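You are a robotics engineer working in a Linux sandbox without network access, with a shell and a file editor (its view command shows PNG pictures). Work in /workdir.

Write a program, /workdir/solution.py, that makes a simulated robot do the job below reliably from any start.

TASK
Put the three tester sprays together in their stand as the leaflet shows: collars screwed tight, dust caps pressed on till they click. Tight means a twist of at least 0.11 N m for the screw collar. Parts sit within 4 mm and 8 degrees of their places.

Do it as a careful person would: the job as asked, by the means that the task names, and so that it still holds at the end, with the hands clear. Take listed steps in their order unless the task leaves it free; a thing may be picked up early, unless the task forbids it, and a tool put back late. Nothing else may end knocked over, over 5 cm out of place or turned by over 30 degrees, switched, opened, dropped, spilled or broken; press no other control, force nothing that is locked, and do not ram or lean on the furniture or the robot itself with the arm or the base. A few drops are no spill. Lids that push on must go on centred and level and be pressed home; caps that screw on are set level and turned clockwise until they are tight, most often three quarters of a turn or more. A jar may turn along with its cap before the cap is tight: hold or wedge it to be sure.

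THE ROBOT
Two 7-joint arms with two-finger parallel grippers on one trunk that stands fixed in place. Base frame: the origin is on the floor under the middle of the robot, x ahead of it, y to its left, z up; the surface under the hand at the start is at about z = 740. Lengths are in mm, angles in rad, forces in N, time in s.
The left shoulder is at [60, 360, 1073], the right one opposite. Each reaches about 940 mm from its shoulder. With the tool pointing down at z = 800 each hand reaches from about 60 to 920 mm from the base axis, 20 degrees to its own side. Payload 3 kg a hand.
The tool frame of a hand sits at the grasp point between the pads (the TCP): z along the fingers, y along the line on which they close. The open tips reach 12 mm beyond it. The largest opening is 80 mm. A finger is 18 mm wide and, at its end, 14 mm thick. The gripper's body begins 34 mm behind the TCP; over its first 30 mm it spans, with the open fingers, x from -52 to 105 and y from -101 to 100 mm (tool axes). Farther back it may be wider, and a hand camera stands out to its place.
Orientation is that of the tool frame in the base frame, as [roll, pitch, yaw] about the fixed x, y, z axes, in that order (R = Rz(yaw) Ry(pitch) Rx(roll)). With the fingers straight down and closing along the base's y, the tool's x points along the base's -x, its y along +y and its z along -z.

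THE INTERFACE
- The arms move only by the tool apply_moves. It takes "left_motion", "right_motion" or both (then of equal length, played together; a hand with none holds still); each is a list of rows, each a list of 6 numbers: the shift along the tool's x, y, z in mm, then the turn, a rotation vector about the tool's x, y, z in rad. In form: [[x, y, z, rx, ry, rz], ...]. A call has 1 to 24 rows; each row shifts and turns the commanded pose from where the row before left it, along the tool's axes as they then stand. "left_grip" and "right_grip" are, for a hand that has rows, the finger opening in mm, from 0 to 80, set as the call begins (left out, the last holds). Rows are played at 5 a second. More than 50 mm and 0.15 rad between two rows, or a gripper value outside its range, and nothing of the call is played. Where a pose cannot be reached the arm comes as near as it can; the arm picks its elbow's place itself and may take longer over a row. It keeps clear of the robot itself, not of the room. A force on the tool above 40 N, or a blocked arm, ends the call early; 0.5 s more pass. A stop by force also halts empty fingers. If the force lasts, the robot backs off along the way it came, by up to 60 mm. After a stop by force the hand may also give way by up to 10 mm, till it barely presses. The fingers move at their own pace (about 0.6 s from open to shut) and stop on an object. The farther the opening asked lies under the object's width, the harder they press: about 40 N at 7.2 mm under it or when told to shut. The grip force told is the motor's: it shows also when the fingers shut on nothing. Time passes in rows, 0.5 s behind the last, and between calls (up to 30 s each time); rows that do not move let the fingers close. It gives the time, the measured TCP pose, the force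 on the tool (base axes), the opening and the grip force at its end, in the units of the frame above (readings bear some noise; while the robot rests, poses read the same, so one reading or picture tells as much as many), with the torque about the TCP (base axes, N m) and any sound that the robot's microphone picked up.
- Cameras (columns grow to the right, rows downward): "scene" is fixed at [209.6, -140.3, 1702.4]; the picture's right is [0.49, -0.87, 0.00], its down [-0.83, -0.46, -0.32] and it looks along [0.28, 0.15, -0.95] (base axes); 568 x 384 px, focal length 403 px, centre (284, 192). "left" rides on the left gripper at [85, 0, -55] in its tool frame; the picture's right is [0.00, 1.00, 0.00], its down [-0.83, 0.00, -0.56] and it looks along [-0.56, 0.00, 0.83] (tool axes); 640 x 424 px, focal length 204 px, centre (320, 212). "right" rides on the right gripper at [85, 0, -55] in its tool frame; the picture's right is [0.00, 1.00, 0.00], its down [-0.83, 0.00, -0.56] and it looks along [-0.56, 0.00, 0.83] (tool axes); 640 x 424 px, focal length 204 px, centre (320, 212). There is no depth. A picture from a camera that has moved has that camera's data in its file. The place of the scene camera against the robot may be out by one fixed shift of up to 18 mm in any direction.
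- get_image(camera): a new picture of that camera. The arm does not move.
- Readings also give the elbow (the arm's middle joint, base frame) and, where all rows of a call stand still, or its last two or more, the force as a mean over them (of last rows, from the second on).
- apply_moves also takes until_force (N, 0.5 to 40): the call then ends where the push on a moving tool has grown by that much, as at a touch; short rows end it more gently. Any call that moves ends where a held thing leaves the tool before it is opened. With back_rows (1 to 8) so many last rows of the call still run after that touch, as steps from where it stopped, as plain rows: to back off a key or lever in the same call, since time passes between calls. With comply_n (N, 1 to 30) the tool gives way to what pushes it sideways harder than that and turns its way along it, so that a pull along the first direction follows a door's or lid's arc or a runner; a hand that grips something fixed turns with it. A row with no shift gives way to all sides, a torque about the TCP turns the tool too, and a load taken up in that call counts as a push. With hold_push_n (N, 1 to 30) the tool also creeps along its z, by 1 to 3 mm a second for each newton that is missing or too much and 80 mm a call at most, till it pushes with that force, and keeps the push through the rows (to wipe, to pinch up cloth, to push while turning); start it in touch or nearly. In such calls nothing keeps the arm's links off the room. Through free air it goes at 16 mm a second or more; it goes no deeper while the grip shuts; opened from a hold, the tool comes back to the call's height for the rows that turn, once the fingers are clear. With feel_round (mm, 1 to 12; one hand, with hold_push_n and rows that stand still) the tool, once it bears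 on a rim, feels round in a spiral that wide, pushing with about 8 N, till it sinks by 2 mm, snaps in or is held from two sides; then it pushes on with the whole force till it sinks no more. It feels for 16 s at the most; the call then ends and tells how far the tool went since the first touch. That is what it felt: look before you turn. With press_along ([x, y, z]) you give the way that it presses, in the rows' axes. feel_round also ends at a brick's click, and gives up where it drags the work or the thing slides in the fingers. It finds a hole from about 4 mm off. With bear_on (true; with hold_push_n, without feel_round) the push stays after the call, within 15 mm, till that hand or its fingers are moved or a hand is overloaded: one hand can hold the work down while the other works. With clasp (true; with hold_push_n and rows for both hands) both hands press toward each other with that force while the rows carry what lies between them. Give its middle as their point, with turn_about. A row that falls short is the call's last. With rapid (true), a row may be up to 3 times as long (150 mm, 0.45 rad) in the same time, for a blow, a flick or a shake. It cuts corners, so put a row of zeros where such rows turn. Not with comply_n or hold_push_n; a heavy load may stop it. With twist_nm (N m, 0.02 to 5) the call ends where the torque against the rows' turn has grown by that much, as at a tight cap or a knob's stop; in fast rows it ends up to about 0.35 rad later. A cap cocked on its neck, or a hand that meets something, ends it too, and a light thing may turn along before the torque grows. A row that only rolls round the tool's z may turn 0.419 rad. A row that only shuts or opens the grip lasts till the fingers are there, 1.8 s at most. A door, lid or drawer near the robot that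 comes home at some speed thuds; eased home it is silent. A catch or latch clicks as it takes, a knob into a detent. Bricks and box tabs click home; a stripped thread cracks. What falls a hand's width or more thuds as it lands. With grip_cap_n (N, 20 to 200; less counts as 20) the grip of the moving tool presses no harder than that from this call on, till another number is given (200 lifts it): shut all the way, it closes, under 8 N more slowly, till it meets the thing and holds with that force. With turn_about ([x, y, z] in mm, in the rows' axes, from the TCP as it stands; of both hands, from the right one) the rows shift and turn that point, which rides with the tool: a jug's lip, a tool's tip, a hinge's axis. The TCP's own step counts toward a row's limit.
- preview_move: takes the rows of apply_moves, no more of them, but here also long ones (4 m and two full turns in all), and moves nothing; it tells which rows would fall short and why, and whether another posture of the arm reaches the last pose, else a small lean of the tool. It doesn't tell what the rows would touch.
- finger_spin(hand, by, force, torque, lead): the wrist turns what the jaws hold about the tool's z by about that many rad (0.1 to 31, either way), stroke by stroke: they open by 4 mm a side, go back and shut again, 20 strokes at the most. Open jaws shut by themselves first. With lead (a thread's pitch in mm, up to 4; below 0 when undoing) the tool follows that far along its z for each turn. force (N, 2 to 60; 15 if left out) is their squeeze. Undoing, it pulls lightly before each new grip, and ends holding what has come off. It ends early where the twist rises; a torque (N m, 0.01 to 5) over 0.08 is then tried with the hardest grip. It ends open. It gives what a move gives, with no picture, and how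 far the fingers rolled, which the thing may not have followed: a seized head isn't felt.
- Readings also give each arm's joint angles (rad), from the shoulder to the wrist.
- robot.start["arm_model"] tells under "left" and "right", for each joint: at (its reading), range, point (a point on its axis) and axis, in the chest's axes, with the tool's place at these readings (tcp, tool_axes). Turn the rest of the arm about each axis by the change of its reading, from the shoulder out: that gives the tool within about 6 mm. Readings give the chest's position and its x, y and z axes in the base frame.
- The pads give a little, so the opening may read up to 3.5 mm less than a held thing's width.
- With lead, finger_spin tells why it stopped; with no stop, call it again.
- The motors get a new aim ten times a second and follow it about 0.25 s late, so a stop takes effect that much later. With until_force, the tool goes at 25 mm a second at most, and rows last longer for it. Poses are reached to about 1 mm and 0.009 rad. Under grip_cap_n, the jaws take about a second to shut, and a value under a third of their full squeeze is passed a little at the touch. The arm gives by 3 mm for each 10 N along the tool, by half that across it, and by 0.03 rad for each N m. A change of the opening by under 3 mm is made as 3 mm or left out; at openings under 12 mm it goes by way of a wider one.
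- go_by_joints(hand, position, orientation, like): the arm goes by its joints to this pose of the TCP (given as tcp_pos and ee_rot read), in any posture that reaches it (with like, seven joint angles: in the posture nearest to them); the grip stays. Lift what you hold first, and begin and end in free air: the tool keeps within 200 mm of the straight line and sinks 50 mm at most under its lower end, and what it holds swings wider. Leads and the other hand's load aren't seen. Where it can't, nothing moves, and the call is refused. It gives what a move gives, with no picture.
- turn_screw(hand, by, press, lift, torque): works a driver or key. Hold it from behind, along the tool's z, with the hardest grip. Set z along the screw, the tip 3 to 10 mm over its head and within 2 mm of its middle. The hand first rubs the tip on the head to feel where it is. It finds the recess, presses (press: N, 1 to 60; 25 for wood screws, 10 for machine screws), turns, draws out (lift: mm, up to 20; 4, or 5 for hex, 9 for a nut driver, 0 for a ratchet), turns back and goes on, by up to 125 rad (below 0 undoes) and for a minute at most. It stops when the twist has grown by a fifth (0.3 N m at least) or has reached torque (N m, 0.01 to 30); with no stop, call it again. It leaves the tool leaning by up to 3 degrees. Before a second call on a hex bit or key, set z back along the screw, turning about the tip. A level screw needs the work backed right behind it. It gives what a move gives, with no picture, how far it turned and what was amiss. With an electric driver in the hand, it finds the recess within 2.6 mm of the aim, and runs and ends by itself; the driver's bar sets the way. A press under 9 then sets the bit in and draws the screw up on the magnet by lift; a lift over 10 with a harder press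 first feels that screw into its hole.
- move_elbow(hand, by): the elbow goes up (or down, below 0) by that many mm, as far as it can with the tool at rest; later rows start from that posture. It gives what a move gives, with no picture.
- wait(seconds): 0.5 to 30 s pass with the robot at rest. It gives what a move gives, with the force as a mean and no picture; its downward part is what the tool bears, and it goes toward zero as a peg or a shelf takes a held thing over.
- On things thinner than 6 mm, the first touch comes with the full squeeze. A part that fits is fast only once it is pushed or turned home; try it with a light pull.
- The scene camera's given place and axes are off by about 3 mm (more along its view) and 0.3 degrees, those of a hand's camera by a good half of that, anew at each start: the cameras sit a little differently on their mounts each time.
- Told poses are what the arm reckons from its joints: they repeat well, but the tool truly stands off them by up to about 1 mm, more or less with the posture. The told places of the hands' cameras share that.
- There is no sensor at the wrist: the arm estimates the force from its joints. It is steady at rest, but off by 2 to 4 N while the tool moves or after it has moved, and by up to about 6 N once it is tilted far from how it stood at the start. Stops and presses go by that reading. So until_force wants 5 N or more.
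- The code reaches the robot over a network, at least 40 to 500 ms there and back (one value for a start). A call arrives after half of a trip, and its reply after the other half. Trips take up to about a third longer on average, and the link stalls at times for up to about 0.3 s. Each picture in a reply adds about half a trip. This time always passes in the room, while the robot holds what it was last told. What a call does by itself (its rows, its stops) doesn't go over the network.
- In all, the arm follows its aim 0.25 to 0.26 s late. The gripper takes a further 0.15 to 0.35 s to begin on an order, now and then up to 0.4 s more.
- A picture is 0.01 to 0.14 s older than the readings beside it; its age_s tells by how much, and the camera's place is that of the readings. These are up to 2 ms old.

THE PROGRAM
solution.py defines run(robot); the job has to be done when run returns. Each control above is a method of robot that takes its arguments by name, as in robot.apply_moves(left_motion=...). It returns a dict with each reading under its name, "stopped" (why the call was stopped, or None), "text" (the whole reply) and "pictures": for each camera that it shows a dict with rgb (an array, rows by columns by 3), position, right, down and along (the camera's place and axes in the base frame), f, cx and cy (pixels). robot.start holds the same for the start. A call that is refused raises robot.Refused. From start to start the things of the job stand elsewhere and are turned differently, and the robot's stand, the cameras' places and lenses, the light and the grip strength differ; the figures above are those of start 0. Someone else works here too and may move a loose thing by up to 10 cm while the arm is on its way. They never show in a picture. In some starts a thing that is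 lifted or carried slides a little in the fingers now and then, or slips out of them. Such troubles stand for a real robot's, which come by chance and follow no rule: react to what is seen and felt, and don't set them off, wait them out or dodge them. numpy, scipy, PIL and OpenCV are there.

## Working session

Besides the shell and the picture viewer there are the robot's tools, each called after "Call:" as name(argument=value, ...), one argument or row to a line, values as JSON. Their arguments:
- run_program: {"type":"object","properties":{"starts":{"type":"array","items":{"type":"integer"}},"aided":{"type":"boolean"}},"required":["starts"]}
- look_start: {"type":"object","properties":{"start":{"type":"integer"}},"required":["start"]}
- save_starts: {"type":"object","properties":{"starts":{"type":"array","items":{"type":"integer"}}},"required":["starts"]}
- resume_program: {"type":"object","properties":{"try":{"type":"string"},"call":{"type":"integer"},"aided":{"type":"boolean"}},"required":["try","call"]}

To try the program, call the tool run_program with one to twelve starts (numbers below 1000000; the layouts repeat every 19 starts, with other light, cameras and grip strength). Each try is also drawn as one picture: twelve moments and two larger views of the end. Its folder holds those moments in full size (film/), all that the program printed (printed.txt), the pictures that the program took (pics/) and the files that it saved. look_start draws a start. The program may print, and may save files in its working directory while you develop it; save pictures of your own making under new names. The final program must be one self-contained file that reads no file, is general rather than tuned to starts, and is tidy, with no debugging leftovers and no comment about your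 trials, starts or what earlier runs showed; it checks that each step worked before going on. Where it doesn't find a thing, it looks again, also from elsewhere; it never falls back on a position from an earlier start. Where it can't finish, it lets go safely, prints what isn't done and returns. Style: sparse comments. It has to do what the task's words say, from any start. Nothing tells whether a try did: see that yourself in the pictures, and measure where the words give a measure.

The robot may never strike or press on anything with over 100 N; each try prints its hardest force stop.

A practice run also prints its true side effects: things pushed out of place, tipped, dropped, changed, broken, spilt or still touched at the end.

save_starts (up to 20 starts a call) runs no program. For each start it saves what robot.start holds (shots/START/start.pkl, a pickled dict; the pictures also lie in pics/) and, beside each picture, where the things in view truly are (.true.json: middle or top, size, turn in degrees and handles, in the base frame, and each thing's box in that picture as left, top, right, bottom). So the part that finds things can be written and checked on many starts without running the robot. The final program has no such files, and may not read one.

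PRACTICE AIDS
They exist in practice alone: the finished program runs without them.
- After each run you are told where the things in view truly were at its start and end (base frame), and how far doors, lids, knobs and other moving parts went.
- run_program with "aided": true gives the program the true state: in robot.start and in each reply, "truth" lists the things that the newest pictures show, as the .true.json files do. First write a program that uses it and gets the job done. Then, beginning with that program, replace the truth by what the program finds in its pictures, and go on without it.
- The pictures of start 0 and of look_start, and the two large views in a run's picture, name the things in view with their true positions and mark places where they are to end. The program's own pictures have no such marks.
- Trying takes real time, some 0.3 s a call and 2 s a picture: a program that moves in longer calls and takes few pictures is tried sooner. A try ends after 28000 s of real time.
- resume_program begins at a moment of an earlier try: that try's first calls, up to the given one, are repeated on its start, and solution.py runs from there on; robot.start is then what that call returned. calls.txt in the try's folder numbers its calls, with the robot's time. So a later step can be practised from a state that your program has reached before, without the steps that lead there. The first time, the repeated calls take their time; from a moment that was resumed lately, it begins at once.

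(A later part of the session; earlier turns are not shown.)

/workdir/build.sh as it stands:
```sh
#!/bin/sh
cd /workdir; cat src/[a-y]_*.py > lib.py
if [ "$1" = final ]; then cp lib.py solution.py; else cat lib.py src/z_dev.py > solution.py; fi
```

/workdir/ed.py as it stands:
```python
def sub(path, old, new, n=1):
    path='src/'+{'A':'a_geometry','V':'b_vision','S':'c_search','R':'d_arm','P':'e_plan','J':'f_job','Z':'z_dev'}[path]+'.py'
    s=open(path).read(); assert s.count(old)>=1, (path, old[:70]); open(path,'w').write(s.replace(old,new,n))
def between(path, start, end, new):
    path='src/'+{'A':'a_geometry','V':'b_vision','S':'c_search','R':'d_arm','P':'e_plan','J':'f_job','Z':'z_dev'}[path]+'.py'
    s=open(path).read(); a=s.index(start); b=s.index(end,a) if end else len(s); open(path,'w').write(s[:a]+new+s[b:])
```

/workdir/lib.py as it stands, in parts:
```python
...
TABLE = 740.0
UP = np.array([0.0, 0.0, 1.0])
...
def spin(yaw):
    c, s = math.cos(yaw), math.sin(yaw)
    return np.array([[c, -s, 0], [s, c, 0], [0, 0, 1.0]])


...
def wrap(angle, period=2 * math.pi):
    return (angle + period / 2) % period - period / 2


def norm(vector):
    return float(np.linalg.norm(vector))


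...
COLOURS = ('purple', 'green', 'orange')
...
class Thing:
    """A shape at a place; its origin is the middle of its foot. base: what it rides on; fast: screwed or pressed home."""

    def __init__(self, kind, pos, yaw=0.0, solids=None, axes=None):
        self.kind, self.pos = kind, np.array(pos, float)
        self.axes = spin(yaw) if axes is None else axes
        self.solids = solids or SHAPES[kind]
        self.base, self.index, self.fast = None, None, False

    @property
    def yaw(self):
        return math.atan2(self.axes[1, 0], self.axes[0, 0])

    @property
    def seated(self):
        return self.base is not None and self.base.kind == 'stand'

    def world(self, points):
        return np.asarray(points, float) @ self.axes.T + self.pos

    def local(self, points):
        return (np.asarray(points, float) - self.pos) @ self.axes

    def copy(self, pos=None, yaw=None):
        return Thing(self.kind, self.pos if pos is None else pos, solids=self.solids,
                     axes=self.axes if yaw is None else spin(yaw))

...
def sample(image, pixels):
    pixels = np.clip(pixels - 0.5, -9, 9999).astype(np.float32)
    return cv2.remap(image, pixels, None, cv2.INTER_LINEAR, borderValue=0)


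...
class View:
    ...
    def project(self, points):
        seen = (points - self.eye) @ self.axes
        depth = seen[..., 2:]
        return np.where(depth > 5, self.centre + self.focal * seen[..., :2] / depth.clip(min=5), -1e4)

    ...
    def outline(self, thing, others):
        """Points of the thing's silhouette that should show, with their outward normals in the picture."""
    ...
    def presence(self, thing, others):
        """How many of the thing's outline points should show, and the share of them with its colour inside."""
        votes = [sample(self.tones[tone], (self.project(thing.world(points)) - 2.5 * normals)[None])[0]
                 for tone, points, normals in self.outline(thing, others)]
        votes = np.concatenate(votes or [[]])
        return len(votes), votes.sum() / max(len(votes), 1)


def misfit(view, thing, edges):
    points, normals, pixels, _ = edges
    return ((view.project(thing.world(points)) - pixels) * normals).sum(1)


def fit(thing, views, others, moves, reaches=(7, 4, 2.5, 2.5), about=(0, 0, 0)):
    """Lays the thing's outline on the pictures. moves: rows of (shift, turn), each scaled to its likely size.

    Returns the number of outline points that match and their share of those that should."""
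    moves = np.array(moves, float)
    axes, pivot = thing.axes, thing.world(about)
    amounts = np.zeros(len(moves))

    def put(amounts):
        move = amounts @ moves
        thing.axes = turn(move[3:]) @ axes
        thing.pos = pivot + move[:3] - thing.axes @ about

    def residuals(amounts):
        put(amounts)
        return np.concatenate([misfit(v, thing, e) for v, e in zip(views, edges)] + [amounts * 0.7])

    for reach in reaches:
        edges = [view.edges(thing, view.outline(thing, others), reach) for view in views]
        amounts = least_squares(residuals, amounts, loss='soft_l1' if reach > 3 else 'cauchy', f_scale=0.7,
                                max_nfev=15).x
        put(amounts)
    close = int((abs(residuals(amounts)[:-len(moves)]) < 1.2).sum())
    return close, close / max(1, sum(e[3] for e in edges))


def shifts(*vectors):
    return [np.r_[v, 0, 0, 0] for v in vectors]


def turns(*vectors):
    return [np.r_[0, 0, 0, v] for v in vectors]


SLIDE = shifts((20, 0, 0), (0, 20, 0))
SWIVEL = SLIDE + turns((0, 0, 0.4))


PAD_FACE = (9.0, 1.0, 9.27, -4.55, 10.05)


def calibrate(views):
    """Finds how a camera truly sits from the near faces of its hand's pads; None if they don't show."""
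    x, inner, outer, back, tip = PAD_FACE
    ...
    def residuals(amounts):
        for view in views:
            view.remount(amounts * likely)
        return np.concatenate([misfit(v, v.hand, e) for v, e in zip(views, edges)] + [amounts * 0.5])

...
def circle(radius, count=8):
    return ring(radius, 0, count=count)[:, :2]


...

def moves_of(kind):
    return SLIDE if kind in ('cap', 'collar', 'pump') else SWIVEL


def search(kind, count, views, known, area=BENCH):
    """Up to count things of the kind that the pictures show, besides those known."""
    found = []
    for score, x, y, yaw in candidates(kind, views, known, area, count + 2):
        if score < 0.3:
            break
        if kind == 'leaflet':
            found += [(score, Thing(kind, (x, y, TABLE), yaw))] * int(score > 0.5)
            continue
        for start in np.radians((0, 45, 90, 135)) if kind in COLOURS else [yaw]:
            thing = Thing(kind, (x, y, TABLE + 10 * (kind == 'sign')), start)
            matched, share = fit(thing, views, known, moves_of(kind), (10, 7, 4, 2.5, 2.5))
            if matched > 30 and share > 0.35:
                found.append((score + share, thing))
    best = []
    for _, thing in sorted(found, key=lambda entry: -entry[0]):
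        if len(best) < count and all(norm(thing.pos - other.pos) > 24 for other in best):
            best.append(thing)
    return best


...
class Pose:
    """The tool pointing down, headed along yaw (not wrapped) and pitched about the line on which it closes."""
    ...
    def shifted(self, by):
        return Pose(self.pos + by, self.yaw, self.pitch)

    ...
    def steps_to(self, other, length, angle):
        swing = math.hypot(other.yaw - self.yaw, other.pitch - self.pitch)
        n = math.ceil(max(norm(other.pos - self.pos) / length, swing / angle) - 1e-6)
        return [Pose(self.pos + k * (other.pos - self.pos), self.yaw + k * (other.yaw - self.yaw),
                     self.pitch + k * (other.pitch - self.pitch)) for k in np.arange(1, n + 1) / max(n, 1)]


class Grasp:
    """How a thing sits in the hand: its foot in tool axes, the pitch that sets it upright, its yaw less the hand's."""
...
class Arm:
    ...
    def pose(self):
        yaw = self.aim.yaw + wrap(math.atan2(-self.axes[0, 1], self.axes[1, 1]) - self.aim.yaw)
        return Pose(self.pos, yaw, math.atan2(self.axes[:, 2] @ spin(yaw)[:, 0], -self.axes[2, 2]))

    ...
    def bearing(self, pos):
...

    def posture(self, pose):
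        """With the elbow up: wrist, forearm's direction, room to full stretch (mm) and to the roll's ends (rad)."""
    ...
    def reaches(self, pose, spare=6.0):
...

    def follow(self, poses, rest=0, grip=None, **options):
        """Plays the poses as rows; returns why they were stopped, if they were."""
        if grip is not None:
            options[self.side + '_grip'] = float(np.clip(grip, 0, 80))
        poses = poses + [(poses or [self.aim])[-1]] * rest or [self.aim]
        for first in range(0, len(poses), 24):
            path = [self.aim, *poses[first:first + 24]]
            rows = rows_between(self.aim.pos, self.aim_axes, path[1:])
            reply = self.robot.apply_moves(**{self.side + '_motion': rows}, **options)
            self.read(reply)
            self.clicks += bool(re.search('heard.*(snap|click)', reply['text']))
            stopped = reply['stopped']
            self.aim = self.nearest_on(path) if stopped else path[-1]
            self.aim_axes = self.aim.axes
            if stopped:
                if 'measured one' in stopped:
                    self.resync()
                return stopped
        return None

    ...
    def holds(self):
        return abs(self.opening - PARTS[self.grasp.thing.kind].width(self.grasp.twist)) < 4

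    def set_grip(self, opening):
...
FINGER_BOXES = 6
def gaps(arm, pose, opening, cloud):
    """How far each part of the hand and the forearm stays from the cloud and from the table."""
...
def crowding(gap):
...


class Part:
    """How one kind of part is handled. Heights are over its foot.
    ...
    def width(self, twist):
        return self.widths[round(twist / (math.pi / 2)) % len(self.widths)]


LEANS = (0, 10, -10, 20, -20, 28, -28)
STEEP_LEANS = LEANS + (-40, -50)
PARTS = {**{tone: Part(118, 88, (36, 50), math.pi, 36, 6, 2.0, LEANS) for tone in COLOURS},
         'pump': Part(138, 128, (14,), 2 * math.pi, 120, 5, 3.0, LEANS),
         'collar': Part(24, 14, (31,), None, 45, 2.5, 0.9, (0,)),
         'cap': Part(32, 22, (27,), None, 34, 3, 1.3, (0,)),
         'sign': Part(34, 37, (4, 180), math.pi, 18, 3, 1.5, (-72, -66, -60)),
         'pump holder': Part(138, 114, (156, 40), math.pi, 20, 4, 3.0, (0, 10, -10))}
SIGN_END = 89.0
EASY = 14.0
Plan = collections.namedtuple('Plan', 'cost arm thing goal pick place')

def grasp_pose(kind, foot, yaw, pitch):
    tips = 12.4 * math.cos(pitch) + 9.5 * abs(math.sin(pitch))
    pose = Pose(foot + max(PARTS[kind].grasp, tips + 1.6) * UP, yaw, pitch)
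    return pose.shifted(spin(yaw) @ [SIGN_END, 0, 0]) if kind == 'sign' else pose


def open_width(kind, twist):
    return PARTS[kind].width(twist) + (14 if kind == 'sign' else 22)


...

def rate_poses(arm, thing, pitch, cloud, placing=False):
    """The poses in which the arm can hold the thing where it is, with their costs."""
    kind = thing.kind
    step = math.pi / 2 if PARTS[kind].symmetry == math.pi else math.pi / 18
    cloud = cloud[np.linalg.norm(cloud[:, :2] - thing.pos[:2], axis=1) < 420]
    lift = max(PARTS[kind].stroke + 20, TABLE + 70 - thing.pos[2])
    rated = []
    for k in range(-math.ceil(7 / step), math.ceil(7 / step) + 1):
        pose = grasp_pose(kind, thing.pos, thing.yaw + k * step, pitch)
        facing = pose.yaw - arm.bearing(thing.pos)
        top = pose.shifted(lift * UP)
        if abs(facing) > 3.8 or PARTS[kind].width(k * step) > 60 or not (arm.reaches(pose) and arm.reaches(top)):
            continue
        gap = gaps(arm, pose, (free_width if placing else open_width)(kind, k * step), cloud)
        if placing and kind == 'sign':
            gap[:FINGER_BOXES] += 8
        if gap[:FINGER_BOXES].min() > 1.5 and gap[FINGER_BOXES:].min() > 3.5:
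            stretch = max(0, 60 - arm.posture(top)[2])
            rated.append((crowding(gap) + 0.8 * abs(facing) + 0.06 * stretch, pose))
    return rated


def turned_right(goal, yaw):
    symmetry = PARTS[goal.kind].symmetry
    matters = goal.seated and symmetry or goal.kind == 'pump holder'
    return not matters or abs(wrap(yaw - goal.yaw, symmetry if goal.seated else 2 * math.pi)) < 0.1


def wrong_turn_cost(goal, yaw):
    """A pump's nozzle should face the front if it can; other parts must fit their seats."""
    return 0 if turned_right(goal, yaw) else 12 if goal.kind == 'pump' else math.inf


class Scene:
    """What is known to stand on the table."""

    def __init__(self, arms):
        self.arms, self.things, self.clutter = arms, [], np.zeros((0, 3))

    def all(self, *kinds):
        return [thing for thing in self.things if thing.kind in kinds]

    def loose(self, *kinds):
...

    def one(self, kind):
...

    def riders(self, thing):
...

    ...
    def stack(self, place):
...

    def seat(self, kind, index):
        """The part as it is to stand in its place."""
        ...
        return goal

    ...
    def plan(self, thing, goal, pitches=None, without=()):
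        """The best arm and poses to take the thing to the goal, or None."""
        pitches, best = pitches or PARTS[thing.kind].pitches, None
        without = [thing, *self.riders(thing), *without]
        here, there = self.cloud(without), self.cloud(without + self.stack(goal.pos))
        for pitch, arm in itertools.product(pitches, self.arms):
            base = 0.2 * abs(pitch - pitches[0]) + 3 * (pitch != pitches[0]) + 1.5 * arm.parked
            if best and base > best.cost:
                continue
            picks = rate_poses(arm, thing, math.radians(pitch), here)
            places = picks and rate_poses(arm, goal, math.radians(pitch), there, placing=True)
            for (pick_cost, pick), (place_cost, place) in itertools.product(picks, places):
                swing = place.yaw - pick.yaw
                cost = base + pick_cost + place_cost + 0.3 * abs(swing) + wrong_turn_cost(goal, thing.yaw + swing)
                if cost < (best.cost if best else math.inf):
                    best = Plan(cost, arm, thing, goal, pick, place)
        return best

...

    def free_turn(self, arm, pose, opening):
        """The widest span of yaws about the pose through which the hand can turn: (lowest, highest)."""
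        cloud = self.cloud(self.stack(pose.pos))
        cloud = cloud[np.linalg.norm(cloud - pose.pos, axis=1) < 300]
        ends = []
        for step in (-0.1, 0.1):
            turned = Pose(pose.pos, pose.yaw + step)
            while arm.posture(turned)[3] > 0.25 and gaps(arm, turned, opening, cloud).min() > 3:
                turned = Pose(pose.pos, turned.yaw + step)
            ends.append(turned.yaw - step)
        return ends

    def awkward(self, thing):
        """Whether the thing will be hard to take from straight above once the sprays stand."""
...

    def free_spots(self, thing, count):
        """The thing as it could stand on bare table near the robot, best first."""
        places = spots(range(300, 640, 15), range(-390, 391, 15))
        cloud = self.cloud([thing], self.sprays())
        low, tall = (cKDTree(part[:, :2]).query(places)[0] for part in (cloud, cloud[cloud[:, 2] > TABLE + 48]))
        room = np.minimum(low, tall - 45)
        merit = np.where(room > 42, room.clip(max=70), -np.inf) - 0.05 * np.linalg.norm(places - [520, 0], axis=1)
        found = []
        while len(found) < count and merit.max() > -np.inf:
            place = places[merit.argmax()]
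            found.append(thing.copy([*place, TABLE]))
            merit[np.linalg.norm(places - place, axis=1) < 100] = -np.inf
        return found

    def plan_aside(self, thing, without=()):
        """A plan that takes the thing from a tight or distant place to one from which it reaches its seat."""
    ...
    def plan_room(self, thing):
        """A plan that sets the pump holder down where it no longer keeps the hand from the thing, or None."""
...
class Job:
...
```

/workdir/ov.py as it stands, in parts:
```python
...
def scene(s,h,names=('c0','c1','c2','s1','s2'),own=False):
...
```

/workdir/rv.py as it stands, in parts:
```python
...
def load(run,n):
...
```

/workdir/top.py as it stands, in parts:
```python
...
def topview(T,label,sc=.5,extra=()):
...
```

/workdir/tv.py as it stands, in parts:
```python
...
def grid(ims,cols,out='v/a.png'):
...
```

```bash
cd /workdir && grep -n "PICK\|SURVEY\|TROUBLE\|WITHDRAW\|PUSH" runs/020_start9/log.txt | cut -c1-140; cat runs/020_start9/printed.txt | head; ls runs/020_start9/state* | tr '\n' ' '; cat pl3.py; cat tv.py; cat top.py
```

```text
1:#0 0s SURVEY  real 0
8:#14 25s PICK green right cost 11 at [822.  -2. 740.] yaw 27 pitch 20 to [711.   8. 750.] seat real 75
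23:#30 64s PICK orange right cost 3 at [ 790. -175.  740.] yaw -47 pitch 0 to [709. -70. 750.] seat real 189
38:#48 99s PICK purple right cost 4 at [569.  98. 740.] yaw 26 pitch 0 to [713.  84. 750.] seat real 304
53:#65 131s PICK pump left cost 6 at [727. 174. 754.] yaw 1 pitch 0 to [713.  84. 760.] seat real 396
70:#83 167s PICK pump left cost 6 at [775. 175. 754.] yaw -19 pitch 0 to [712.   8. 760.] seat real 498
87:#100 196s PICK pump left cost 13 at [823. 176. 754.] yaw -19 pitch 10 to [709. -70. 760.] seat real 595
104:#115 223s PICK collar left cost 0 at [647. 235. 740.] yaw -10 pitch 0 to [715.  86. 863.] seat real 680
139:#163 324s PICK collar left cost 2 at [800. 251. 740.] yaw -90 pitch 0 to [711.   8. 863.] seat real 1084
171:#203 416s WITHDRAW  real 1462
173:#205 423s SURVEY  real 1471
187:#218 445s WITHDRAW  real 1527
189:#220 452s SURVEY  real 1535
203:#233 474s PICK pump holder left cost 0 at [775. 175. 740.] yaw 1 pitch 0 to [775. 235. 740.] spot real 1586
216:#251 507s PICK collar left cost 11 at [807.  99. 740.] yaw -140 pitch 0 to [525.  75. 740.] spot real 1676
229:#269 536s PICK pump holder left cost 0 at [775. 235. 740.] yaw 0 pitch 0 to [775. 175. 740.] spot real 1755
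242:#287 567s PICK collar right cost 2 at [526.  75. 740.] yaw 10 pitch 0 to [708. -71. 863.] seat real 1844
283:#347 696s PICK cap left cost 2 at [546. 228. 740.] yaw -20 pitch 0 to [713.  85. 874.] seat real 2368
305:#376 746s PICK cap left cost 0 at [480. -73. 740.] yaw -40 pitch 0 to [712.   8. 874.] seat real 2518
325:#397 780s PICK cap right cost 2 at [ 554. -217.  740.] yaw 20 pitch 0 to [709. -70. 874.] seat real 2621
345:#419 818s PICK sign right cost 14 at [575. -45. 750.] yaw -108 pitch -72 to [670.   9. 750.] seat real 2722
353:#429 834s TROUBLE in pick the right arm was stopped: stopped in row 2 (right hand): the held thing left the tool; the commanded pose is 
354:#429 834s WITHDRAW  real 2760
356:#431 839s SURVEY  real 2768
366:#444 863s PICK sign right cost 15 at [575. -46. 750.] yaw -108 pitch -72 to [671.   9. 750.] seat real 2813
370:#449 876s TROUBLE in pick the sign is not where it was
371:#449 876s WITHDRAW  real 2832
Trouble: no way to take the collar to its place.
Trouble: no way to take the collar to its place.
Trouble: the right arm was stopped: stopped in row 2 (right hand): the held thing left the tool; the commanded pose is now the measured one.
Trouble: the sign is not where it was.
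Not done: 1 x sign
runs/020_start9/state014s.json runs/020_start9/state030s.json runs/020_start9/state048s.json runs/020_start9/state065s.json runs/020_start9/state083s.json runs/020_start9/state100s.json runs/020_start9/state115s.json runs/020_start9/state163s.json runs/020_start9/state203s.json runs/020_start9/state203w.json runs/020_start9/state218s.json runs/020_start9/state218w.json runs/020_start9/state233s.json runs/020_start9/state251s.json runs/020_start9/state269s.json runs/020_start9/state287s.json runs/020_start9/state347s.json runs/020_start9/state372s.json runs/020_start9/state376s.json runs/020_start9/state393s.json runs/020_start9/state397s.json runs/020_start9/state415s.json runs/020_start9/state419s.json runs/020_start9/state429w.json runs/020_start9/state444s.json runs/020_start9/state449w.json from pl2 import *
def sim(s,T=None):
    arms,T0=world(s); sc=Scene(arms); sc.things=T or T0; o=[]; t0=time.time()
    for t in sc.all('pump'): t.base=sc.one('pump holder')
    sc.things=[t for t in sc.things if t.kind!='sign holder']; sg=sc.one('sign'); sc.things.append(Thing('sign holder',sg.pos-10*UP,sg.yaw))
    def tag(t,p): return t.kind[:3]+(':NONE' if p is None else f':{p.arm.side[0]}{p.cost:.0f}'+(f'/{math.degrees(p.pick.pitch):.0f}' if p.pick.pitch else ''))
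    def put(t,g,p):
        sc.relocate(t,t.copy(g.pos,t.yaw+p.place.yaw-p.pick.yaw if p else g.yaw)); t.base=g.base
    def aside(t):
        p=sc.plan_aside(t); h=sc.one('pump holder'); home=None
        if not p or p.cost>1.5*EASY:
            r=sc.plan_room(t)
            if r:
                home=h.copy(); o.append(f'<{tag(t,p)} H{r.cost:.0f} {(r.goal.pos-h.pos)[:2].round()}>'); put(h,r.goal,r); p=sc.plan_aside(t)
        o.append('['+tag(t,p)+']')
        if p: put(t,p.goal,p)
        if home: r=sc.plan(h,home); o.append(f'<{tag(h,r)}>'); put(h,home,r)
        return p
    def direct(t,i):
        g=sc.seat(t.kind,i); p=sc.plan(t,g)
        if (p is None or p.cost>1.5*EASY):
            if t.kind=='sign':
                r=sc.plan_push(sc.one('sign holder').copy())
                if r:
                    a,st,en=r; d=en.pos-st.pos; o.append(f'push {a.side[0]} {norm(d)-6:.0f} {math.degrees(en.yaw-st.yaw):.0f}/{math.degrees(st.pitch):.0f}')
                    t.pos=t.pos+d*(1-6/norm(d)); t.axes=spin(t.yaw+en.yaw-st.yaw); h=sc.one('sign holder'); h.pos=t.pos-10*UP; h.axes=t.axes; p=sc.plan(t,g)
                else: o.append('nopush')
            elif t.kind!='pump' and aside(t): p=sc.plan(t,g)
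        o.append(tag(t,p)); put(t,g,p)
    while sc.loose(*COLOURS):
        for t in sc.loose('collar','cap'):
            if sc.awkward(t): aside(t)
        t=max(sc.loose(*COLOURS),key=lambda t:t.pos[0]); direct(t,COLOURS.index(t.kind))
    for k in('pump','collar','cap'):
        for i in range(3): direct(sc.loose(k)[0],i)
    direct(sc.one('sign'),0)
    print(s,' '.join(o),round(time.time()-t0),flush=True)
if __name__=='__main__':
    for s in sys.argv[1:]: sim(int(s))
from lib import *
from data import *
def mkview(p,mount=np.zeros(6),opening=80): return View(p,p['tcp'][0],p['tcp'][1],opening,mount)
KIND={'tester stand':'stand','mist pump':'pump','tester sign':'sign','screw collar':'collar','dust cap':'cap','pump holder':'pump holder','sign holder':'sign holder','tester spray leaflet':'leaflet'}
def things_of(tr):
    out=[]
    for t in tr:
        k=KIND.get(t['name']) or (t['name'].split()[0] if 'spray bottle' in t['name'] else None)
        if not k: continue
        th=Thing(k,[*t['centre'][:2],t['foot_top_z'][0]],math.radians(t['yaw']-(90 if k=='sign holder' else 0)))
        if k=='leaflet': th.pos=th.world([0,-96.5,0])
        out.append(th)
    return out
def overlay(v,things,sc=3,crop=None,wire=False,gamma=.7,edges=True,rot=True):
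    im=(255*(v.rgb[:,:,::-1]/255)**gamma).astype(np.uint8)
    if crop is None: crop=(0,0,640,424)
    x0,y0,x1,y1=[int(c) for c in crop]
    M=np.float32([[sc,0,(0.5-x0)*sc-.5],[0,sc,(0.5-y0)*sc-.5]])
    im=cv2.warpAffine(im,M,(int((x1-x0)*sc),int((y1-y0)*sc)),flags=cv2.INTER_CUBIC)
    P=lambda q:np.round(((q-[x0,y0])*sc-.5)*8).astype(np.int32)
    for t in things:
        for s in t.solids:
            if s.tone is None or wire:
                q=v.project(t.world(s.points))
                if q.min()>-3000: cv2.polylines(im,[cv2.convexHull(P(q))],True,(255,255,0),1,cv2.LINE_AA,3)
        if t.kind!='hand':
            for tone,pts,n in v.outline(t,things):
                for q in P(v.project(t.world(pts))): cv2.circle(im,tuple(q),6,(0,0,255),-1,cv2.LINE_AA,3)
    return np.ascontiguousarray(im[::-1,::-1]) if rot else im
def around(v,P,r):
    q=v.project(np.array(P,float)); r=np.broadcast_to(r,2); return (*(q-r).round(),*(q+r).round())
def tonemap(v):
    col={'table':(60,80,110),'wood':(120,180,200),'white':(255,255,255),'black':(0,0,0),'purple':(255,0,160),'green':(0,220,0),'orange':(0,120,255),'yellow':(0,255,255),'teal':(220,220,0)}
    im=np.full(v.rgb.shape,128,np.uint8)
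    for k,c in col.items(): im[v.tones[k]>0]=c
    im[v.open==0]=(0,0,160)
    return im[::-1,::-1]
def grid(ims,cols,out='v/a.png'):
    H=max(i.shape[0] for i in ims);W=max(i.shape[1] for i in ims)
    ims=[cv2.copyMakeBorder(np.ascontiguousarray(i),0,H-i.shape[0],0,W-i.shape[1],0) for i in ims]
    while len(ims)%cols: ims.append(ims[0]*0)
    cv2.imwrite(out,np.vstack([np.hstack(ims[i:i+cols]) for i in range(0,len(ims),cols)]))
from tv import *
W=pickle.load(open('worlds.pkl','rb'))
col={'purple':(255,0,160),'green':(0,180,0),'orange':(0,120,255),'cap':(200,200,0),'collar':(0,0,0),'sign':(0,200,220),'pump':(255,255,255),'stand':(90,90,90),'pump holder':(120,180,200),'sign holder':(150,200,220),'leaflet':(200,180,180)}
def topview(T,label,sc=.5,extra=()):
    im=np.full((int(720*sc),int(900*sc),3),235,np.uint8)
    P=lambda p:np.round(np.c_[(500-p[:,1])*sc,(1020-p[:,0])*sc]*8).astype(np.int32)
    for x in range(300,1001,100): cv2.line(im,(0,int((1020-x)*sc)),(999,int((1020-x)*sc)),(215,215,215)); cv2.putText(im,str(x),(0,int((1020-x)*sc)),0,.3,(0,0,0))
    for y in range(-400,501,100): cv2.line(im,(int((500-y)*sc),0),(int((500-y)*sc),999),(215,215,215))
    for t in sorted(T,key=lambda t:t.kind in('pump','sign')):
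        for i,s in enumerate(t.solids):
            c=col[t.kind] if t.kind!='stand' or i else (170,170,170)
            cv2.fillConvexPoly(im,cv2.convexHull(P(t.world(s.points))),c,cv2.LINE_AA,3)
    for t in extra:
        for s in t.solids: cv2.polylines(im,[cv2.convexHull(P(t.world(s.points)))],True,(0,0,255),1,cv2.LINE_AA,3)
    cv2.putText(im,str(label),(30,20),0,.7,(0,0,255),2)
    return im
if __name__=='__main__':
    import sys
    grid([topview([Thing(*x) for x in W[s]],s) for s in map(int,sys.argv[1:])],4)
```

```bash
cd /workdir && for s in 0 5 6 11 12 16; do awk '/PLACE sign/{p=1} p' runs/020_start$s/log.txt | grep "locate stand" | head -2 | cut -c1-150; done; python3 - <<'E'
import pickle
d=pickle.load(open('runs/020_start10/look046.pkl','rb'))
for t in d['truth']: print(t)
E
```

```text
#436 795s   locate stand 1 True n 524 sh 0.76 d [-0.5 0.4] 0.1 at [630.2 16.9 740.0] TRUE[0.8 -0.9 0.0] dyaw 0.2 tilt 0
#438 798s   locate stand 2 True n 1166 sh 0.69 d [0.0 0.2] 0.1 at [630.3 17.0 740.0] TRUE[0.7 -1.0 0.0] dyaw 0.1 tilt 0
#352 657s   locate stand 6 True n 3633 sh 0.83 d [0.2 -0.1] -0.1 at [553.9 -9.1 740.0] TRUE[0.1 0.1 0.0] dyaw 0.3 tilt 0
#355 667s   locate stand 1 True n 493 sh 0.72 d [1.2 1.7] 0.1 at [555.1 -7.5 740.0] TRUE[-1.1 -1.5 0.0] dyaw 0.2 tilt 0
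#346 592s   locate stand 1 True n 495 sh 0.67 d [0.0 0.4] -0.1 at [602.0 124.8 740.0] TRUE[0.0 0.2 0.0] dyaw 0.3 tilt 0
#348 594s   locate stand 2 True n 1053 sh 0.63 d [-0.4 0.4] -0.1 at [601.6 125.1 740.0] TRUE[0.4 -0.1 0.0] dyaw 0.4 tilt 0
#315 637s   locate stand 1 True n 520 sh 0.71 d [-0.9 0.9] -0.0 at [789.2 71.6 740.0] TRUE[-0.2 -0.6 0.0] dyaw -0.1 tilt 0
#317 639s   locate stand 2 True n 1152 sh 0.67 d [0.0 0.1] 0.0 at [789.3 71.8 740.0] TRUE[-0.3 -0.8 0.0] dyaw -0.1 tilt 0
#581 915s   locate stand 1 True n 400 sh 0.56 d [0.3 0.2] -0.1 at [609.8 -127.4 740.0] TRUE[0.2 -1.6 0.0] dyaw 0.4 tilt 0
#583 918s   locate stand 2 True n 989 sh 0.61 d [-0.0 0.1] -0.0 at [609.8 -127.3 740.0] TRUE[0.2 -1.7 0.0] dyaw 0.4 tilt 0
#434 690s   locate stand 1 True n 419 sh 0.60 d [0.6 2.0] 0.2 at [699.4 103.7 740.0] TRUE[-0.4 -1.7 0.0] dyaw 0.0 tilt 0
#436 692s   locate stand 2 True n 984 sh 0.60 d [-0.0 -0.0] -0.0 at [699.4 103.7 740.0] TRUE[-0.4 -1.7 0.0] dyaw 0.1 tilt 0
{'name': 'tester stand', 'centre': [604.0, -31.0, 758.0], 'size': [230.0, 95.0, 36.0], 'yaw': -91.0, 'tilt': 0, 'foot_top_z': [740.0, 776.0]}
{'name': 'purple spray bottle', 'centre': [618.0, 48.0, 809.0], 'size': [50.0, 36.0, 118.0], 'yaw': -91.0, 'tilt': 0, 'foot_top_z': [750.0, 868.0]}
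{'name': 'mist pump', 'centre': [599.0, 187.0, 823.0], 'size': [23.0, 23.0, 138.0], 'yaw': -89.0, 'tilt': 0, 'foot_top_z': [754.0, 892.0]}
{'name': 'green spray bottle', 'centre': [721.0, -70.0, 758.0], 'size': [50.0, 36.0, 118.0], 'yaw': 94.0, 'tilt': 90, 'foot_top_z': [740.0, 776.0]}
{'name': 'mist pump', 'centre': [647.0, 188.0, 823.0], 'size': [23.0, 23.0, 138.0], 'yaw': -89.0, 'tilt': 0, 'foot_top_z': [754.0, 892.0]}
{'name': 'orange spray bottle', 'centre': [421.0, 77.0, 799.0], 'size': [50.0, 36.0, 118.0], 'yaw': -146.0, 'tilt': 0, 'foot_top_z': [740.0, 858.0]}
{'name': 'mist pump', 'centre': [695.0, 189.0, 823.0], 'size': [23.0, 23.0, 138.0], 'yaw': -89.0, 'tilt': 0, 'foot_top_z': [754.0, 892.0]}
{'name': 'tester sign', 'centre': [507.0, 18.0, 767.0], 'size': [180.0, 4.0, 34.0], 'yaw': -92.0, 'tilt': 0, 'foot_top_z': [750.0, 784.0]}
{'name': 'screw collar', 'centre': [452.0, 147.0, 752.0], 'size': [32.0, 30.0, 24.0], 'yaw': -76.0, 'tilt': 0, 'foot_top_z': [740.0, 764.0]}
{'name': 'dust cap', 'centre': [763.0, -209.0, 756.0], 'size': [28.0, 27.0, 32.0], 'yaw': -165.0, 'tilt': 0, 'foot_top_z': [740.0, 772.0]}
{'name': 'screw collar', 'centre': [494.0, 222.0, 752.0], 'size': [32.0, 30.0, 24.0], 'yaw': 61.0, 'tilt': 0, 'foot_top_z': [740.0, 764.0]}
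{'name': 'dust cap', 'centre': [435.0, -43.0, 756.0], 'size': [28.0, 27.0, 32.0], 'yaw': -134.0, 'tilt': 0, 'foot_top_z': [740.0, 772.0]}
{'name': 'screw collar', 'centre': [434.0, -122.0, 752.0], 'size': [32.0, 30.0, 24.0], 'yaw': 170.0, 'tilt': 0, 'foot_top_z': [740.0, 764.0]}
{'name': 'dust cap', 'centre': [503.0, -205.0, 756.0], 'size': [28.0, 27.0, 32.0], 'yaw': -105.0, 'tilt': 0, 'foot_top_z': [740.0, 772.0]}
{'name': 'green mailer right front ear', 'centre': [426.0, 492.0, 741.0], 'handles': [[430.0, 474.0, 741.0]], 'moves': 'turns', 'axis': [-1.0, 0.0, 0.0], 'pivot': [424.0, 516.0, 741.0], 'now': -0.0, 'shut_open': [90.0, 0.0]}
{'name': 'sign holder', 'centre': [507.0, 18.0, 749.0], 'size': [40.0, 120.0, 18.0], 'yaw': -2.0, 'tilt': 0, 'foot_top_z': [740.0, 758.0]}
```

```bash
cd /workdir && mkdir -p bak && cp -r src bak/src020 && cat > /tmp/e1.py <<'E'
from ed import *
sub('A','''    @property
    def seated(self):''','''    @property
    def fallen(self):
        return self.axes[2, 2] < 0.99

    @property
    def seated(self):''')
sub('A','''def norm(vector):''','''def heading(line):
    """The yaw of a hand that closes along the line."""
    return math.atan2(-line[0], line[1])


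def norm(vector):''')

between('V','''        votes = [sample(self.tones[tone], (self.project''','''def misfit''','''        depths = np.array([[[2.5]], [[5.0]]])
        votes = [sample(self.tones[tone], self.project(thing.world(points)) - depths * normals).max(0)
                 for tone, points, normals in self.outline(thing, others)]
        votes = np.concatenate(votes or [[]])
        return len(votes), votes.sum() / max(len(votes), 1)


# Outline points that match, their share of those that should, and that share in the last picture alone.
Match = collections.namedtuple('Match', 'points share latest')


''')
sub('V','''each scaled to its likely size.

    Returns the number of outline points that match and their share of those that should."""''','''each scaled to its likely size."""''')
between('V','''    close = int((abs(residuals(amounts)[:-len''','''def shifts''','''    close = [int((abs(misfit(v, thing, e)) < 1.2).sum()) for v, e in zip(views, edges)]
    sought = [e[3] for e in edges]
    return Match(sum(close), sum(close) / max(1, sum(sought)), (close[-1] + 4) / (sought[-1] + 4))


''')
sub('V','''SWIVEL = SLIDE + turns((0, 0, 0.4))
''','''SWIVEL = SLIDE + turns((0, 0, 0.4))
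TUMBLE = SWIVEL + shifts(8 * UP) + turns((0.2, 0, 0), (0, 0.2, 0))


def sideways(view):
    """The moves that a single picture shows well."""
    return shifts(8 * view.hand.axes[:, 1], 1.5 * UP) + turns(0.05 * UP)
''')
sub('S','''def moves_of(kind):
    return SLIDE if kind in ('cap', 'collar', 'pump') else SWIVEL
''','''def moves_of(thing):
    return TUMBLE if thing.fallen else SLIDE if thing.kind in ('cap', 'collar', 'pump') else SWIVEL
''')
sub('S','''            matched, share = fit(thing, views, known, moves_of(kind), (10, 7, 4, 2.5, 2.5))
            if matched > 30 and share > 0.35:
                found.append((score + share, thing))''','''            match = fit(thing, views, known, moves_of(thing), (10, 7, 4, 2.5, 2.5))
            if match.points > 30 and match.share > 0.35:
                found.append((score + match.share, thing))''')

sub('R','''math.atan2(-self.axes[0, 1], self.axes[1, 1])''','''heading(self.axes[:, 1])''')
sub('R','''    def follow(self''','''    def swings(self, start, end):
        """Whether the arm reaches all poses on the way between two, a little higher up."""
        return all(self.reaches(pose.shifted(50 * UP), 0) for pose in start.steps_to(end, 80, 0.3))

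    def follow(self''')
sub('R','''        return abs(self.opening - PARTS[self.grasp.thing.kind].width(self.grasp.twist)) < 4
''','''        return PARTS[self.grasp.thing.kind].fills(self.opening, self.grasp.twist)
''')

sub('P','''        return self.widths[round(twist / (math.pi / 2)) % len(self.widths)]
''','''        return self.widths[round(twist / (math.pi / 2)) % len(self.widths)]

    def fills(self, opening, twist):
        return abs(opening - self.width(twist)) < min(4, self.width(twist) / 2)
''')
between('P','''PARTS = {''','''SIGN_END''','''PARTS = {**{tone: Part(118, 88, (36, 50), math.pi, 36, 10, 2.0, LEANS) for tone in COLOURS},
         'pump': Part(138, 128, (14,), 2 * math.pi, 120, 13, 3.0, LEANS),
         'collar': Part(24, 14, (31,), None, 45, 2.5, 0.75, (0,)),
         'cap': Part(32, 22, (27,), None, 34, 3, 0.85, (0,)),
         'sign': Part(34, 37, (4, 180), math.pi, 18, 4.8, 1.7, (-72, -66, -60)),
         'pump holder': Part(138, 114, (156, 40), math.pi, 20, 4, 3.0, (0, 10, -10))}
''')
between('P','''def grasp_pose''','''def open_width''','''def grasp_pose(thing, yaw, pitch):
    pos = thing.world(PARTS[thing.kind].grasp * UP)
    pos[2] = max(pos[2], TABLE + 12.4 * math.cos(pitch) + 9.5 * abs(math.sin(pitch)) + 1.6)
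    return Pose(pos + spin(yaw) @ [SIGN_END, 0, 0] * (thing.kind == 'sign'), yaw, pitch)


''')
between('P','''def rate_poses''','''def turned_right''','''def rate_poses(arm, thing, pitch, cloud, placing=False):
    """The poses in which the arm can hold the thing where it is, with their costs."""
    kind, part = thing.kind, PARTS[thing.kind]
    count, slant = (4, 0.4) if part.symmetry == math.pi else (36, 0.1)
    cloud = cloud[np.linalg.norm(cloud[:, :2] - thing.pos[:2], axis=1) < 420]
    lift = max(part.stroke + 20, TABLE + 70 - thing.pos[2]) if placing or not thing.fallen else 100
    rated = []
    for twist, laps in itertools.product(np.arange(count) * 2 * math.pi / count, (-1, 0, 1)):
        line = thing.axes @ spin(twist)[:, 1]
        pose = grasp_pose(thing, heading(line) + 2 * math.pi * laps, pitch)
        facing = pose.yaw - arm.bearing(thing.pos)
        top = pose.shifted(lift * UP)
        if abs(line[2]) > slant or abs(facing) > 3.8 or part.width(twist) > 60 or \\
                not (arm.reaches(pose) and arm.reaches(top)):
            continue
        gap = gaps(arm, pose, (free_width if placing else open_width)(kind, twist), cloud)
        if placing and kind == 'sign':
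            gap[:FINGER_BOXES] += 8
        if gap[:FINGER_BOXES].min() > 1.5 and gap[FINGER_BOXES:].min() > 3.5:
            stretch = max(0, 60 - arm.posture(top)[2])
            rated.append((crowding(gap) + 0.8 * abs(facing) + 0.06 * stretch, pose))
    return rated


def rate_pitches(grasp):
    """The pitches at which a load can be set down, with their costs.

    A fallen collar or cap need not be quite upright, as it rights itself; at worst it is laid on its side."""
    thing = grasp.thing
    if not thing.fallen or PARTS[thing.kind].symmetry:
        return [(0, round(grasp.pitch, 3))] * (-1.45 < grasp.pitch < 0.9)
    rated = []
    for pitch in np.radians((-60, -50, -35, -20, 0, 20, 28)):
        tilt = abs(wrap(pitch - grasp.pitch))
        if tilt < (0.6 if thing.kind == 'collar' else 0.4):
            rated.append((10 * tilt, pitch))
        elif abs(tilt - math.pi / 2) < 0.37 and -0.9 < pitch < 0.4:
            rated.append((40, pitch))
    return rated


''')
between('P','''        pitches, best = pitches or''','''    def free_turn''','''        pitches, best = pitches or (STEEP_LEANS if thing.fallen else PARTS[thing.kind].pitches), None
        without = [thing, *self.riders(thing), *without]
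        here, there = self.cloud(without), self.cloud(without + self.stack(goal.pos))
        places = functools.lru_cache(None)(lambda arm, pitch: rate_poses(arm, goal, pitch, there, placing=True))
        for pitch, arm in itertools.product(pitches, self.arms):
            base = 0.2 * abs(pitch - pitches[0]) + 3 * (pitch != pitches[0]) + 1.5 * arm.parked
            if best and base > best.cost:
                continue
            options = []
            for pick_cost, pick in rate_poses(arm, thing, math.radians(pitch), here):
                grasp = Grasp(thing, pick.pos, pick.axes)
                options += [(base + pick_cost + lean_cost + place_cost + 0.3 * abs(place.yaw - pick.yaw)
                             + wrong_turn_cost(goal, place.yaw + grasp.twist), pick, place)
                            for lean_cost, lean in rate_pitches(grasp) for place_cost, place in places(arm, lean)]
            for cost, pick, place in sorted(options, key=lambda option: option[0])[:30]:
                if cost < (best.cost if best else math.inf) and arm.swings(pick, place):
                    best = Plan(cost, arm, thing, goal, pick, place)
        return best

    def plan_place(self, arm, goal):
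        """The best yaw at which the arm can bring what it holds to the goal, or None."""
        grasp = arm.grasp
        cloud = self.cloud([grasp.thing, *self.riders(grasp.thing), *self.stack(goal.pos)])
        rated = [(cost + wrong_turn_cost(goal, pose.yaw + grasp.twist) + 0.3 * abs(pose.yaw - arm.aim.yaw)
                  + 30 * (not arm.swings(arm.aim.shifted(-30 * UP), pose)), pose.yaw)
                 for cost, pose in rate_poses(arm, goal, grasp.pitch, cloud, placing=True)]
        cost, yaw = min(rated, default=(math.inf, None))
        return yaw if cost < math.inf else None

''')
sub('P','''            found.append(thing.copy([*place, TABLE]))''','''            found.append(Thing(thing.kind, [*place, TABLE], heading(thing.axes[:, 1])))''')
E
python3 /tmp/e1.py && ./build.sh && cat pl2.py && cat > st.py <<'E'
# load a saved state offline
from lib import *
import lib,json,time,sys
def state(path):
    d=json.load(open(path)); j=Job.__new__(Job); arms=[]
    for side,e in zip(('right','left'),d['arms']):
        a=Arm.__new__(Arm); a.side,a.sign=side,1 if side=='left' else -1
        a.shoulder,a.roll_range,a.mount,a.parked,a.clicks,a.grasp=np.array(e['shoulder']),e['rr'],np.array(e['mount']),e['parked'],0,None
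        a.aim=Pose(*e['aim']); a.pos,a.axes,a.opening=a.aim.pos,a.aim.axes,40; arms.append(a)
    j.arms=arms; j.scene=Scene(arms); T=j.scene.things
    def mk(e):
        t=Thing(e[0],e[1],axes=np.array(e[2])); t.index,t.fast=e[4],e[5]; t.solids=t.solids[:e[6]]; return t
    T+=[mk(e) for e in d['things']]
    for t,e in zip(T,d['things']): t.base=None if e[3] is None else T[e[3]]
    j.scene.clutter=np.array(d['clutter'],float).reshape(-1,3); j.homes={k:mk(e) for k,e in d['homes'].items()}
    return j
def show(p): return 'NONE' if p is None else f"{p.arm.side[0]} cost {p.cost:.0f} pick {math.degrees(p.pick.yaw):.0f}/{math.degrees(p.pick.pitch):.0f} place {math.degrees(p.place.yaw):.0f}/{math.degrees(p.place.pitch):.0f} to {p.goal.pos.round()}"
E
export OMP_NUM_THREADS=1; python3 - <<'E'
from st import *
for n in ('014s','203s','218s','233s'):
    j=state(f'runs/020_start9/state{n}.json'); sc=j.scene
    t=min(sc.loose('collar'),key=lambda t:norm(t.pos[:2]-[807,99])); h=sc.one('pump holder')
    print(n,t.pos.round(1),sc.awkward(t),'aside',show(sc.plan_aside(t)),'| freed',show(sc.plan_aside(t,[h,*sc.riders(h)])),'| room',show(sc.plan_room(t)), len(sc.clutter))
from top import topview,grid
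ims=[]
for n in ('014s','203s'):
    j=state(f'runs/020_start9/state{n}.json'); im=topview(j.scene.things,n,sc=.8)
    for p in j.scene.clutter: cv2.circle(im,(int((500-p[1])*.8),int((1020-p[0])*.8)),1,(0,0,255) if p[2]>745 else (200,200,200))
    ims.append(im)
grid(ims,2)
E
```

```text
from tv import *
import sys,time
W=pickle.load(open('worlds.pkl','rb'))
class R: pass
def world(s):
    r=R(); r.start=pickle.load(open(f'shots/{s}/start.pkl','rb')); arms=[Arm(r,h) for h in('right','left')]
    return arms,[Thing(*x) for x in W[s]]
def cloud(T,ex=()): return np.vstack([t.skin() for t in T if t not in ex])
def filled(T):
    st=[t for t in T if t.kind=='stand'][0]
    for kinds,dz in((COLOURS,0),(('pump',),10),(('collar',),107),(('cap',),123)):
        for i,t in enumerate([t for k in kinds for t in T if t.kind==k]):
            t.pos,t.axes=st.world(POCKETS[i]+dz*UP),st.axes
    return st
if __name__=='__main__':
  np.set_printoptions(precision=0,suppress=True,linewidth=200)
  for s in range(19):
    arms,T=world(s); st=filled(T); sg=[t for t in T if t.kind=='sign'][0]; a=arms[0]
    for nm,foot,yaw,pl in(('pick',sg.pos,sg.yaw,0),('place',st.world(SLOT)+4*UP,st.yaw,1)):
        yaw=wrap(yaw+math.pi/2,math.pi)-math.pi/2
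        for pitch in(-72,):
            p=grasp_pose('sign',foot,yaw,math.radians(pitch))
            g=gaps(a,p,9 if pl else 18,cloud(T,[sg]))
            print(s,nm,round(math.degrees(yaw)),p.pos,'slack %.0f roll %.2f'%a.posture(p)[2:], g[:6].min().round(),g[6:])
014s [807.   98.1 740. ] True aside NONE | freed l cost 8 pick -30/10 place -20/10 to [ 630. -195.  740.] | room NONE 6324
203s [807.   98.1 740. ] True aside NONE | freed NONE | room NONE 6324
218s [806.8  98.5 740. ] True aside NONE | freed NONE | room NONE 6344
233s [807.1  98.6 740. ] True aside NONE | freed l cost 11 pick -140/0 place -30/-0 to [525.  75. 740.] | room l cost 0 pick 1/0 place 1/-0 to [775. 235. 740.] 6345
```

View /workdir/v/a.png

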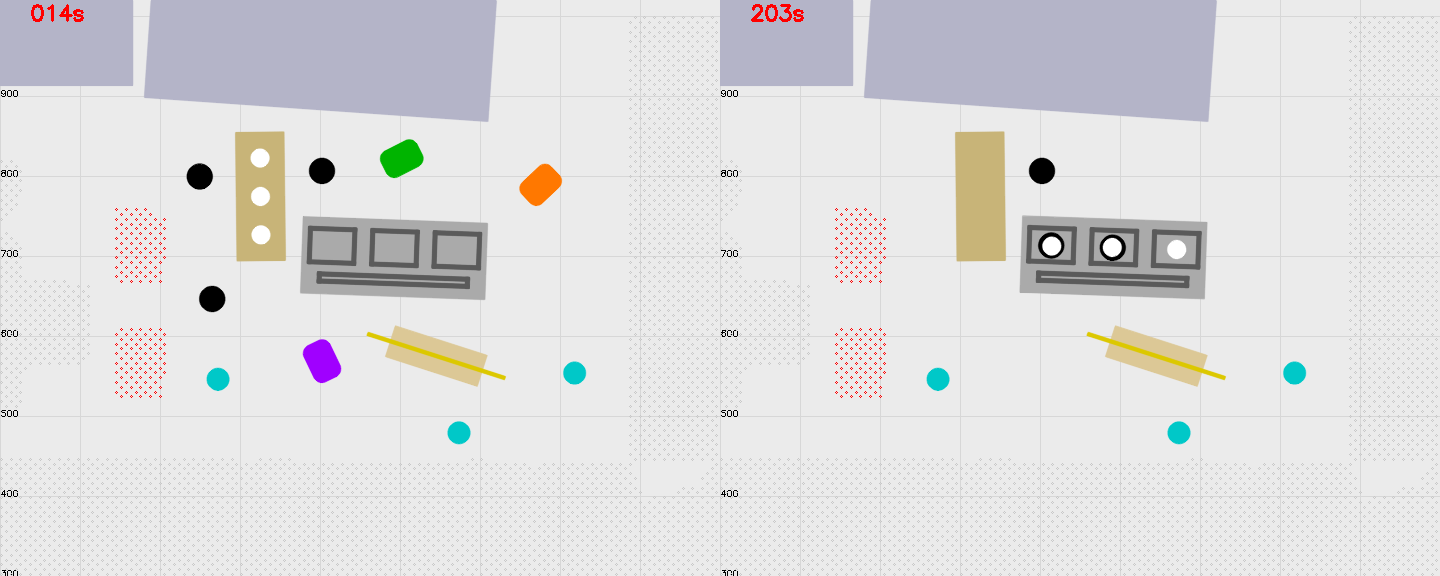

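```bash
cd /workdir && export OMP_NUM_THREADS=1; python3 - <<'E'
from st import *
np.set_printoptions(precision=0,suppress=True,linewidth=200)
for n in ('203s','233s'):
    j=state(f'runs/020_start9/state{n}.json'); sc=j.scene
    t=min(sc.loose('collar'),key=lambda t:norm(t.pos[:2]-[807,99])); h=sc.one('pump holder')
    for sp in sc.free_spots(t,6):
        print(n,sp.pos,'onward',show(sc.plan(sp,sc.seat('collar',1),without=[t])),'| to',show(sc.plan(t,sp,STEEP_LEANS,[h])))
    cl=sc.cloud([t,h])
    for a in j.arms:
        for p in (0,10,-10,20):
            print(a.side,p,[(round(c),round(math.degrees(q.yaw))) for c,q in rate_poses(a,t,math.radians(p),cl)])
    for y in (-150,-140,-130,-50,-40,-30,30,40,50):
        q=grasp_pose(t,math.radians(y),0); print(y,gaps(j.arms[1],q,53,cl)[6:],j.arms[1].posture(q)[2:])
E
```

```text
203s [510.  45. 740.] onward l cost 0 pick -30/0 place -32/-0 to [712.   8. 863.] | to NONE
203s [555. 135. 740.] onward l cost 0 pick -30/0 place -32/-0 to [712.   8. 863.] | to NONE
203s [ 630. -195.  740.] onward r cost 2 pick 20/0 place 28/-0 to [712.   8. 863.] | to NONE
203s [ 495. -150.  740.] onward l cost 1 pick -20/0 place -32/-0 to [712.   8. 863.] | to NONE
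203s [615. 240. 740.] onward l cost 0 pick -20/0 place -32/-0 to [712.   8. 863.] | to NONE
203s [495. 255. 740.] onward l cost 0 pick 0/0 place -32/-0 to [712.   8. 863.] | to NONE
right 0 []
right 10 []
right -10 []
right 20 []
left 0 []
left 10 []
left -10 []
left 20 []
-150 [24. 30. 21.  8. 34. 39. 29.  3.] (6.865082290375426, 1.3668839750172221)
-140 [14. 21. 24. 15. 41. 31. 27.  3.] (6.865082290375426, 1.5414169002166553)
-130 [ 6. 11. 28. 26. 51. 21. 26.  3.] (6.865082290375426, 1.715949825416088)
-50 [ 1. -8. 51. 42. 45.  3. 27.  3.] (6.865082290375426, 2.6124667729884488)
-40 [-1. -1. 47. 28. 35. 16. 26.  3.] (6.865082290375426, 2.4379338477890156)
-30 [ 8.  1. 46. 14. 22. 19. 27.  3.] (6.865082290375426, 2.2634009225895824)
30 [24. 30. 48. -7.  2. 39. 29.  3.] (6.865082290375426, 1.216203371392985)
40 [14. 21. 50. -6. 16. 31. 27.  3.] (6.865082290375426, 1.041670446193552)
50 [ 6. 11. 54. -4. 20. 21. 26.  3.] (6.865082290375426, 0.867137520994119)
233s [525.  75. 740.] onward l cost 0 pick -30/0 place -32/-0 to [711.   7. 863.] | to l cost 11 pick -140/0 place -30/-0 to [525.  75. 740.]
233s [ 630. -195.  740.] onward r cost 2 pick 20/0 place 28/-0 to [711.   7. 863.] | to NONE
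233s [585. 165. 740.] onward l cost 0 pick -20/0 place -32/-0 to [711.   7. 863.] | to l cost 11 pick -140/0 place -20/-0 to [585. 165. 740.]
233s [ 495. -150.  740.] onward l cost 1 pick -20/0 place -32/-0 to [711.   7. 863.] | to l cost 11 pick -140/0 place -110/-0 to [ 495. -150.  740.]
233s [495. 255. 740.] onward l cost 0 pick 0/0 place -32/-0 to [711.   7. 863.] | to l cost 11 pick -140/0 place 0/-0 to [495. 255. 740.]
233s [630. 255. 740.] onward l cost 0 pick -10/0 place -32/-0 to [711.   7. 863.] | to l cost 11 pick -140/0 place -10/-0 to [630. 255. 740.]
right 0 []
right 10 []
right -10 []
right 20 []
left 0 [(12, -150), (10, -140), (14, -130)]
left 10 []
left -10 []
left 20 []
-150 [24. 32. 21.  8. 34. 40. 30.  4.] (6.9169869085050095, 1.3662199513343314)
-140 [14. 23. 24. 15. 41. 33. 28.  4.] (6.9169869085050095, 1.5407528765337646)
-130 [ 6. 12. 29. 26. 50. 23. 27.  4.] (6.9169869085050095, 1.7152858017331976)
-50 [ 2. -8. 50. 43. 47.  3. 28.  4.] (6.9169869085050095, 2.613130796671339)
-40 [ 1.  1. 47. 30. 36. 16. 27.  4.] (6.9169869085050095, 2.438597871471906)
-30 [ 9.  3. 46. 16. 24. 20. 28.  4.] (6.9169869085050095, 2.264064946272473)
30 [24. 32. 48. -8.  2. 40. 30.  4.] (6.9169869085050095, 1.2168673950758753)
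40 [14. 23. 50. -5. 16. 33. 28.  4.] (6.9169869085050095, 1.0423344698764425)
50 [ 6. 12. 54. -3. 22. 23. 27.  4.] (6.9169869085050095, 0.8678015446770093)
```

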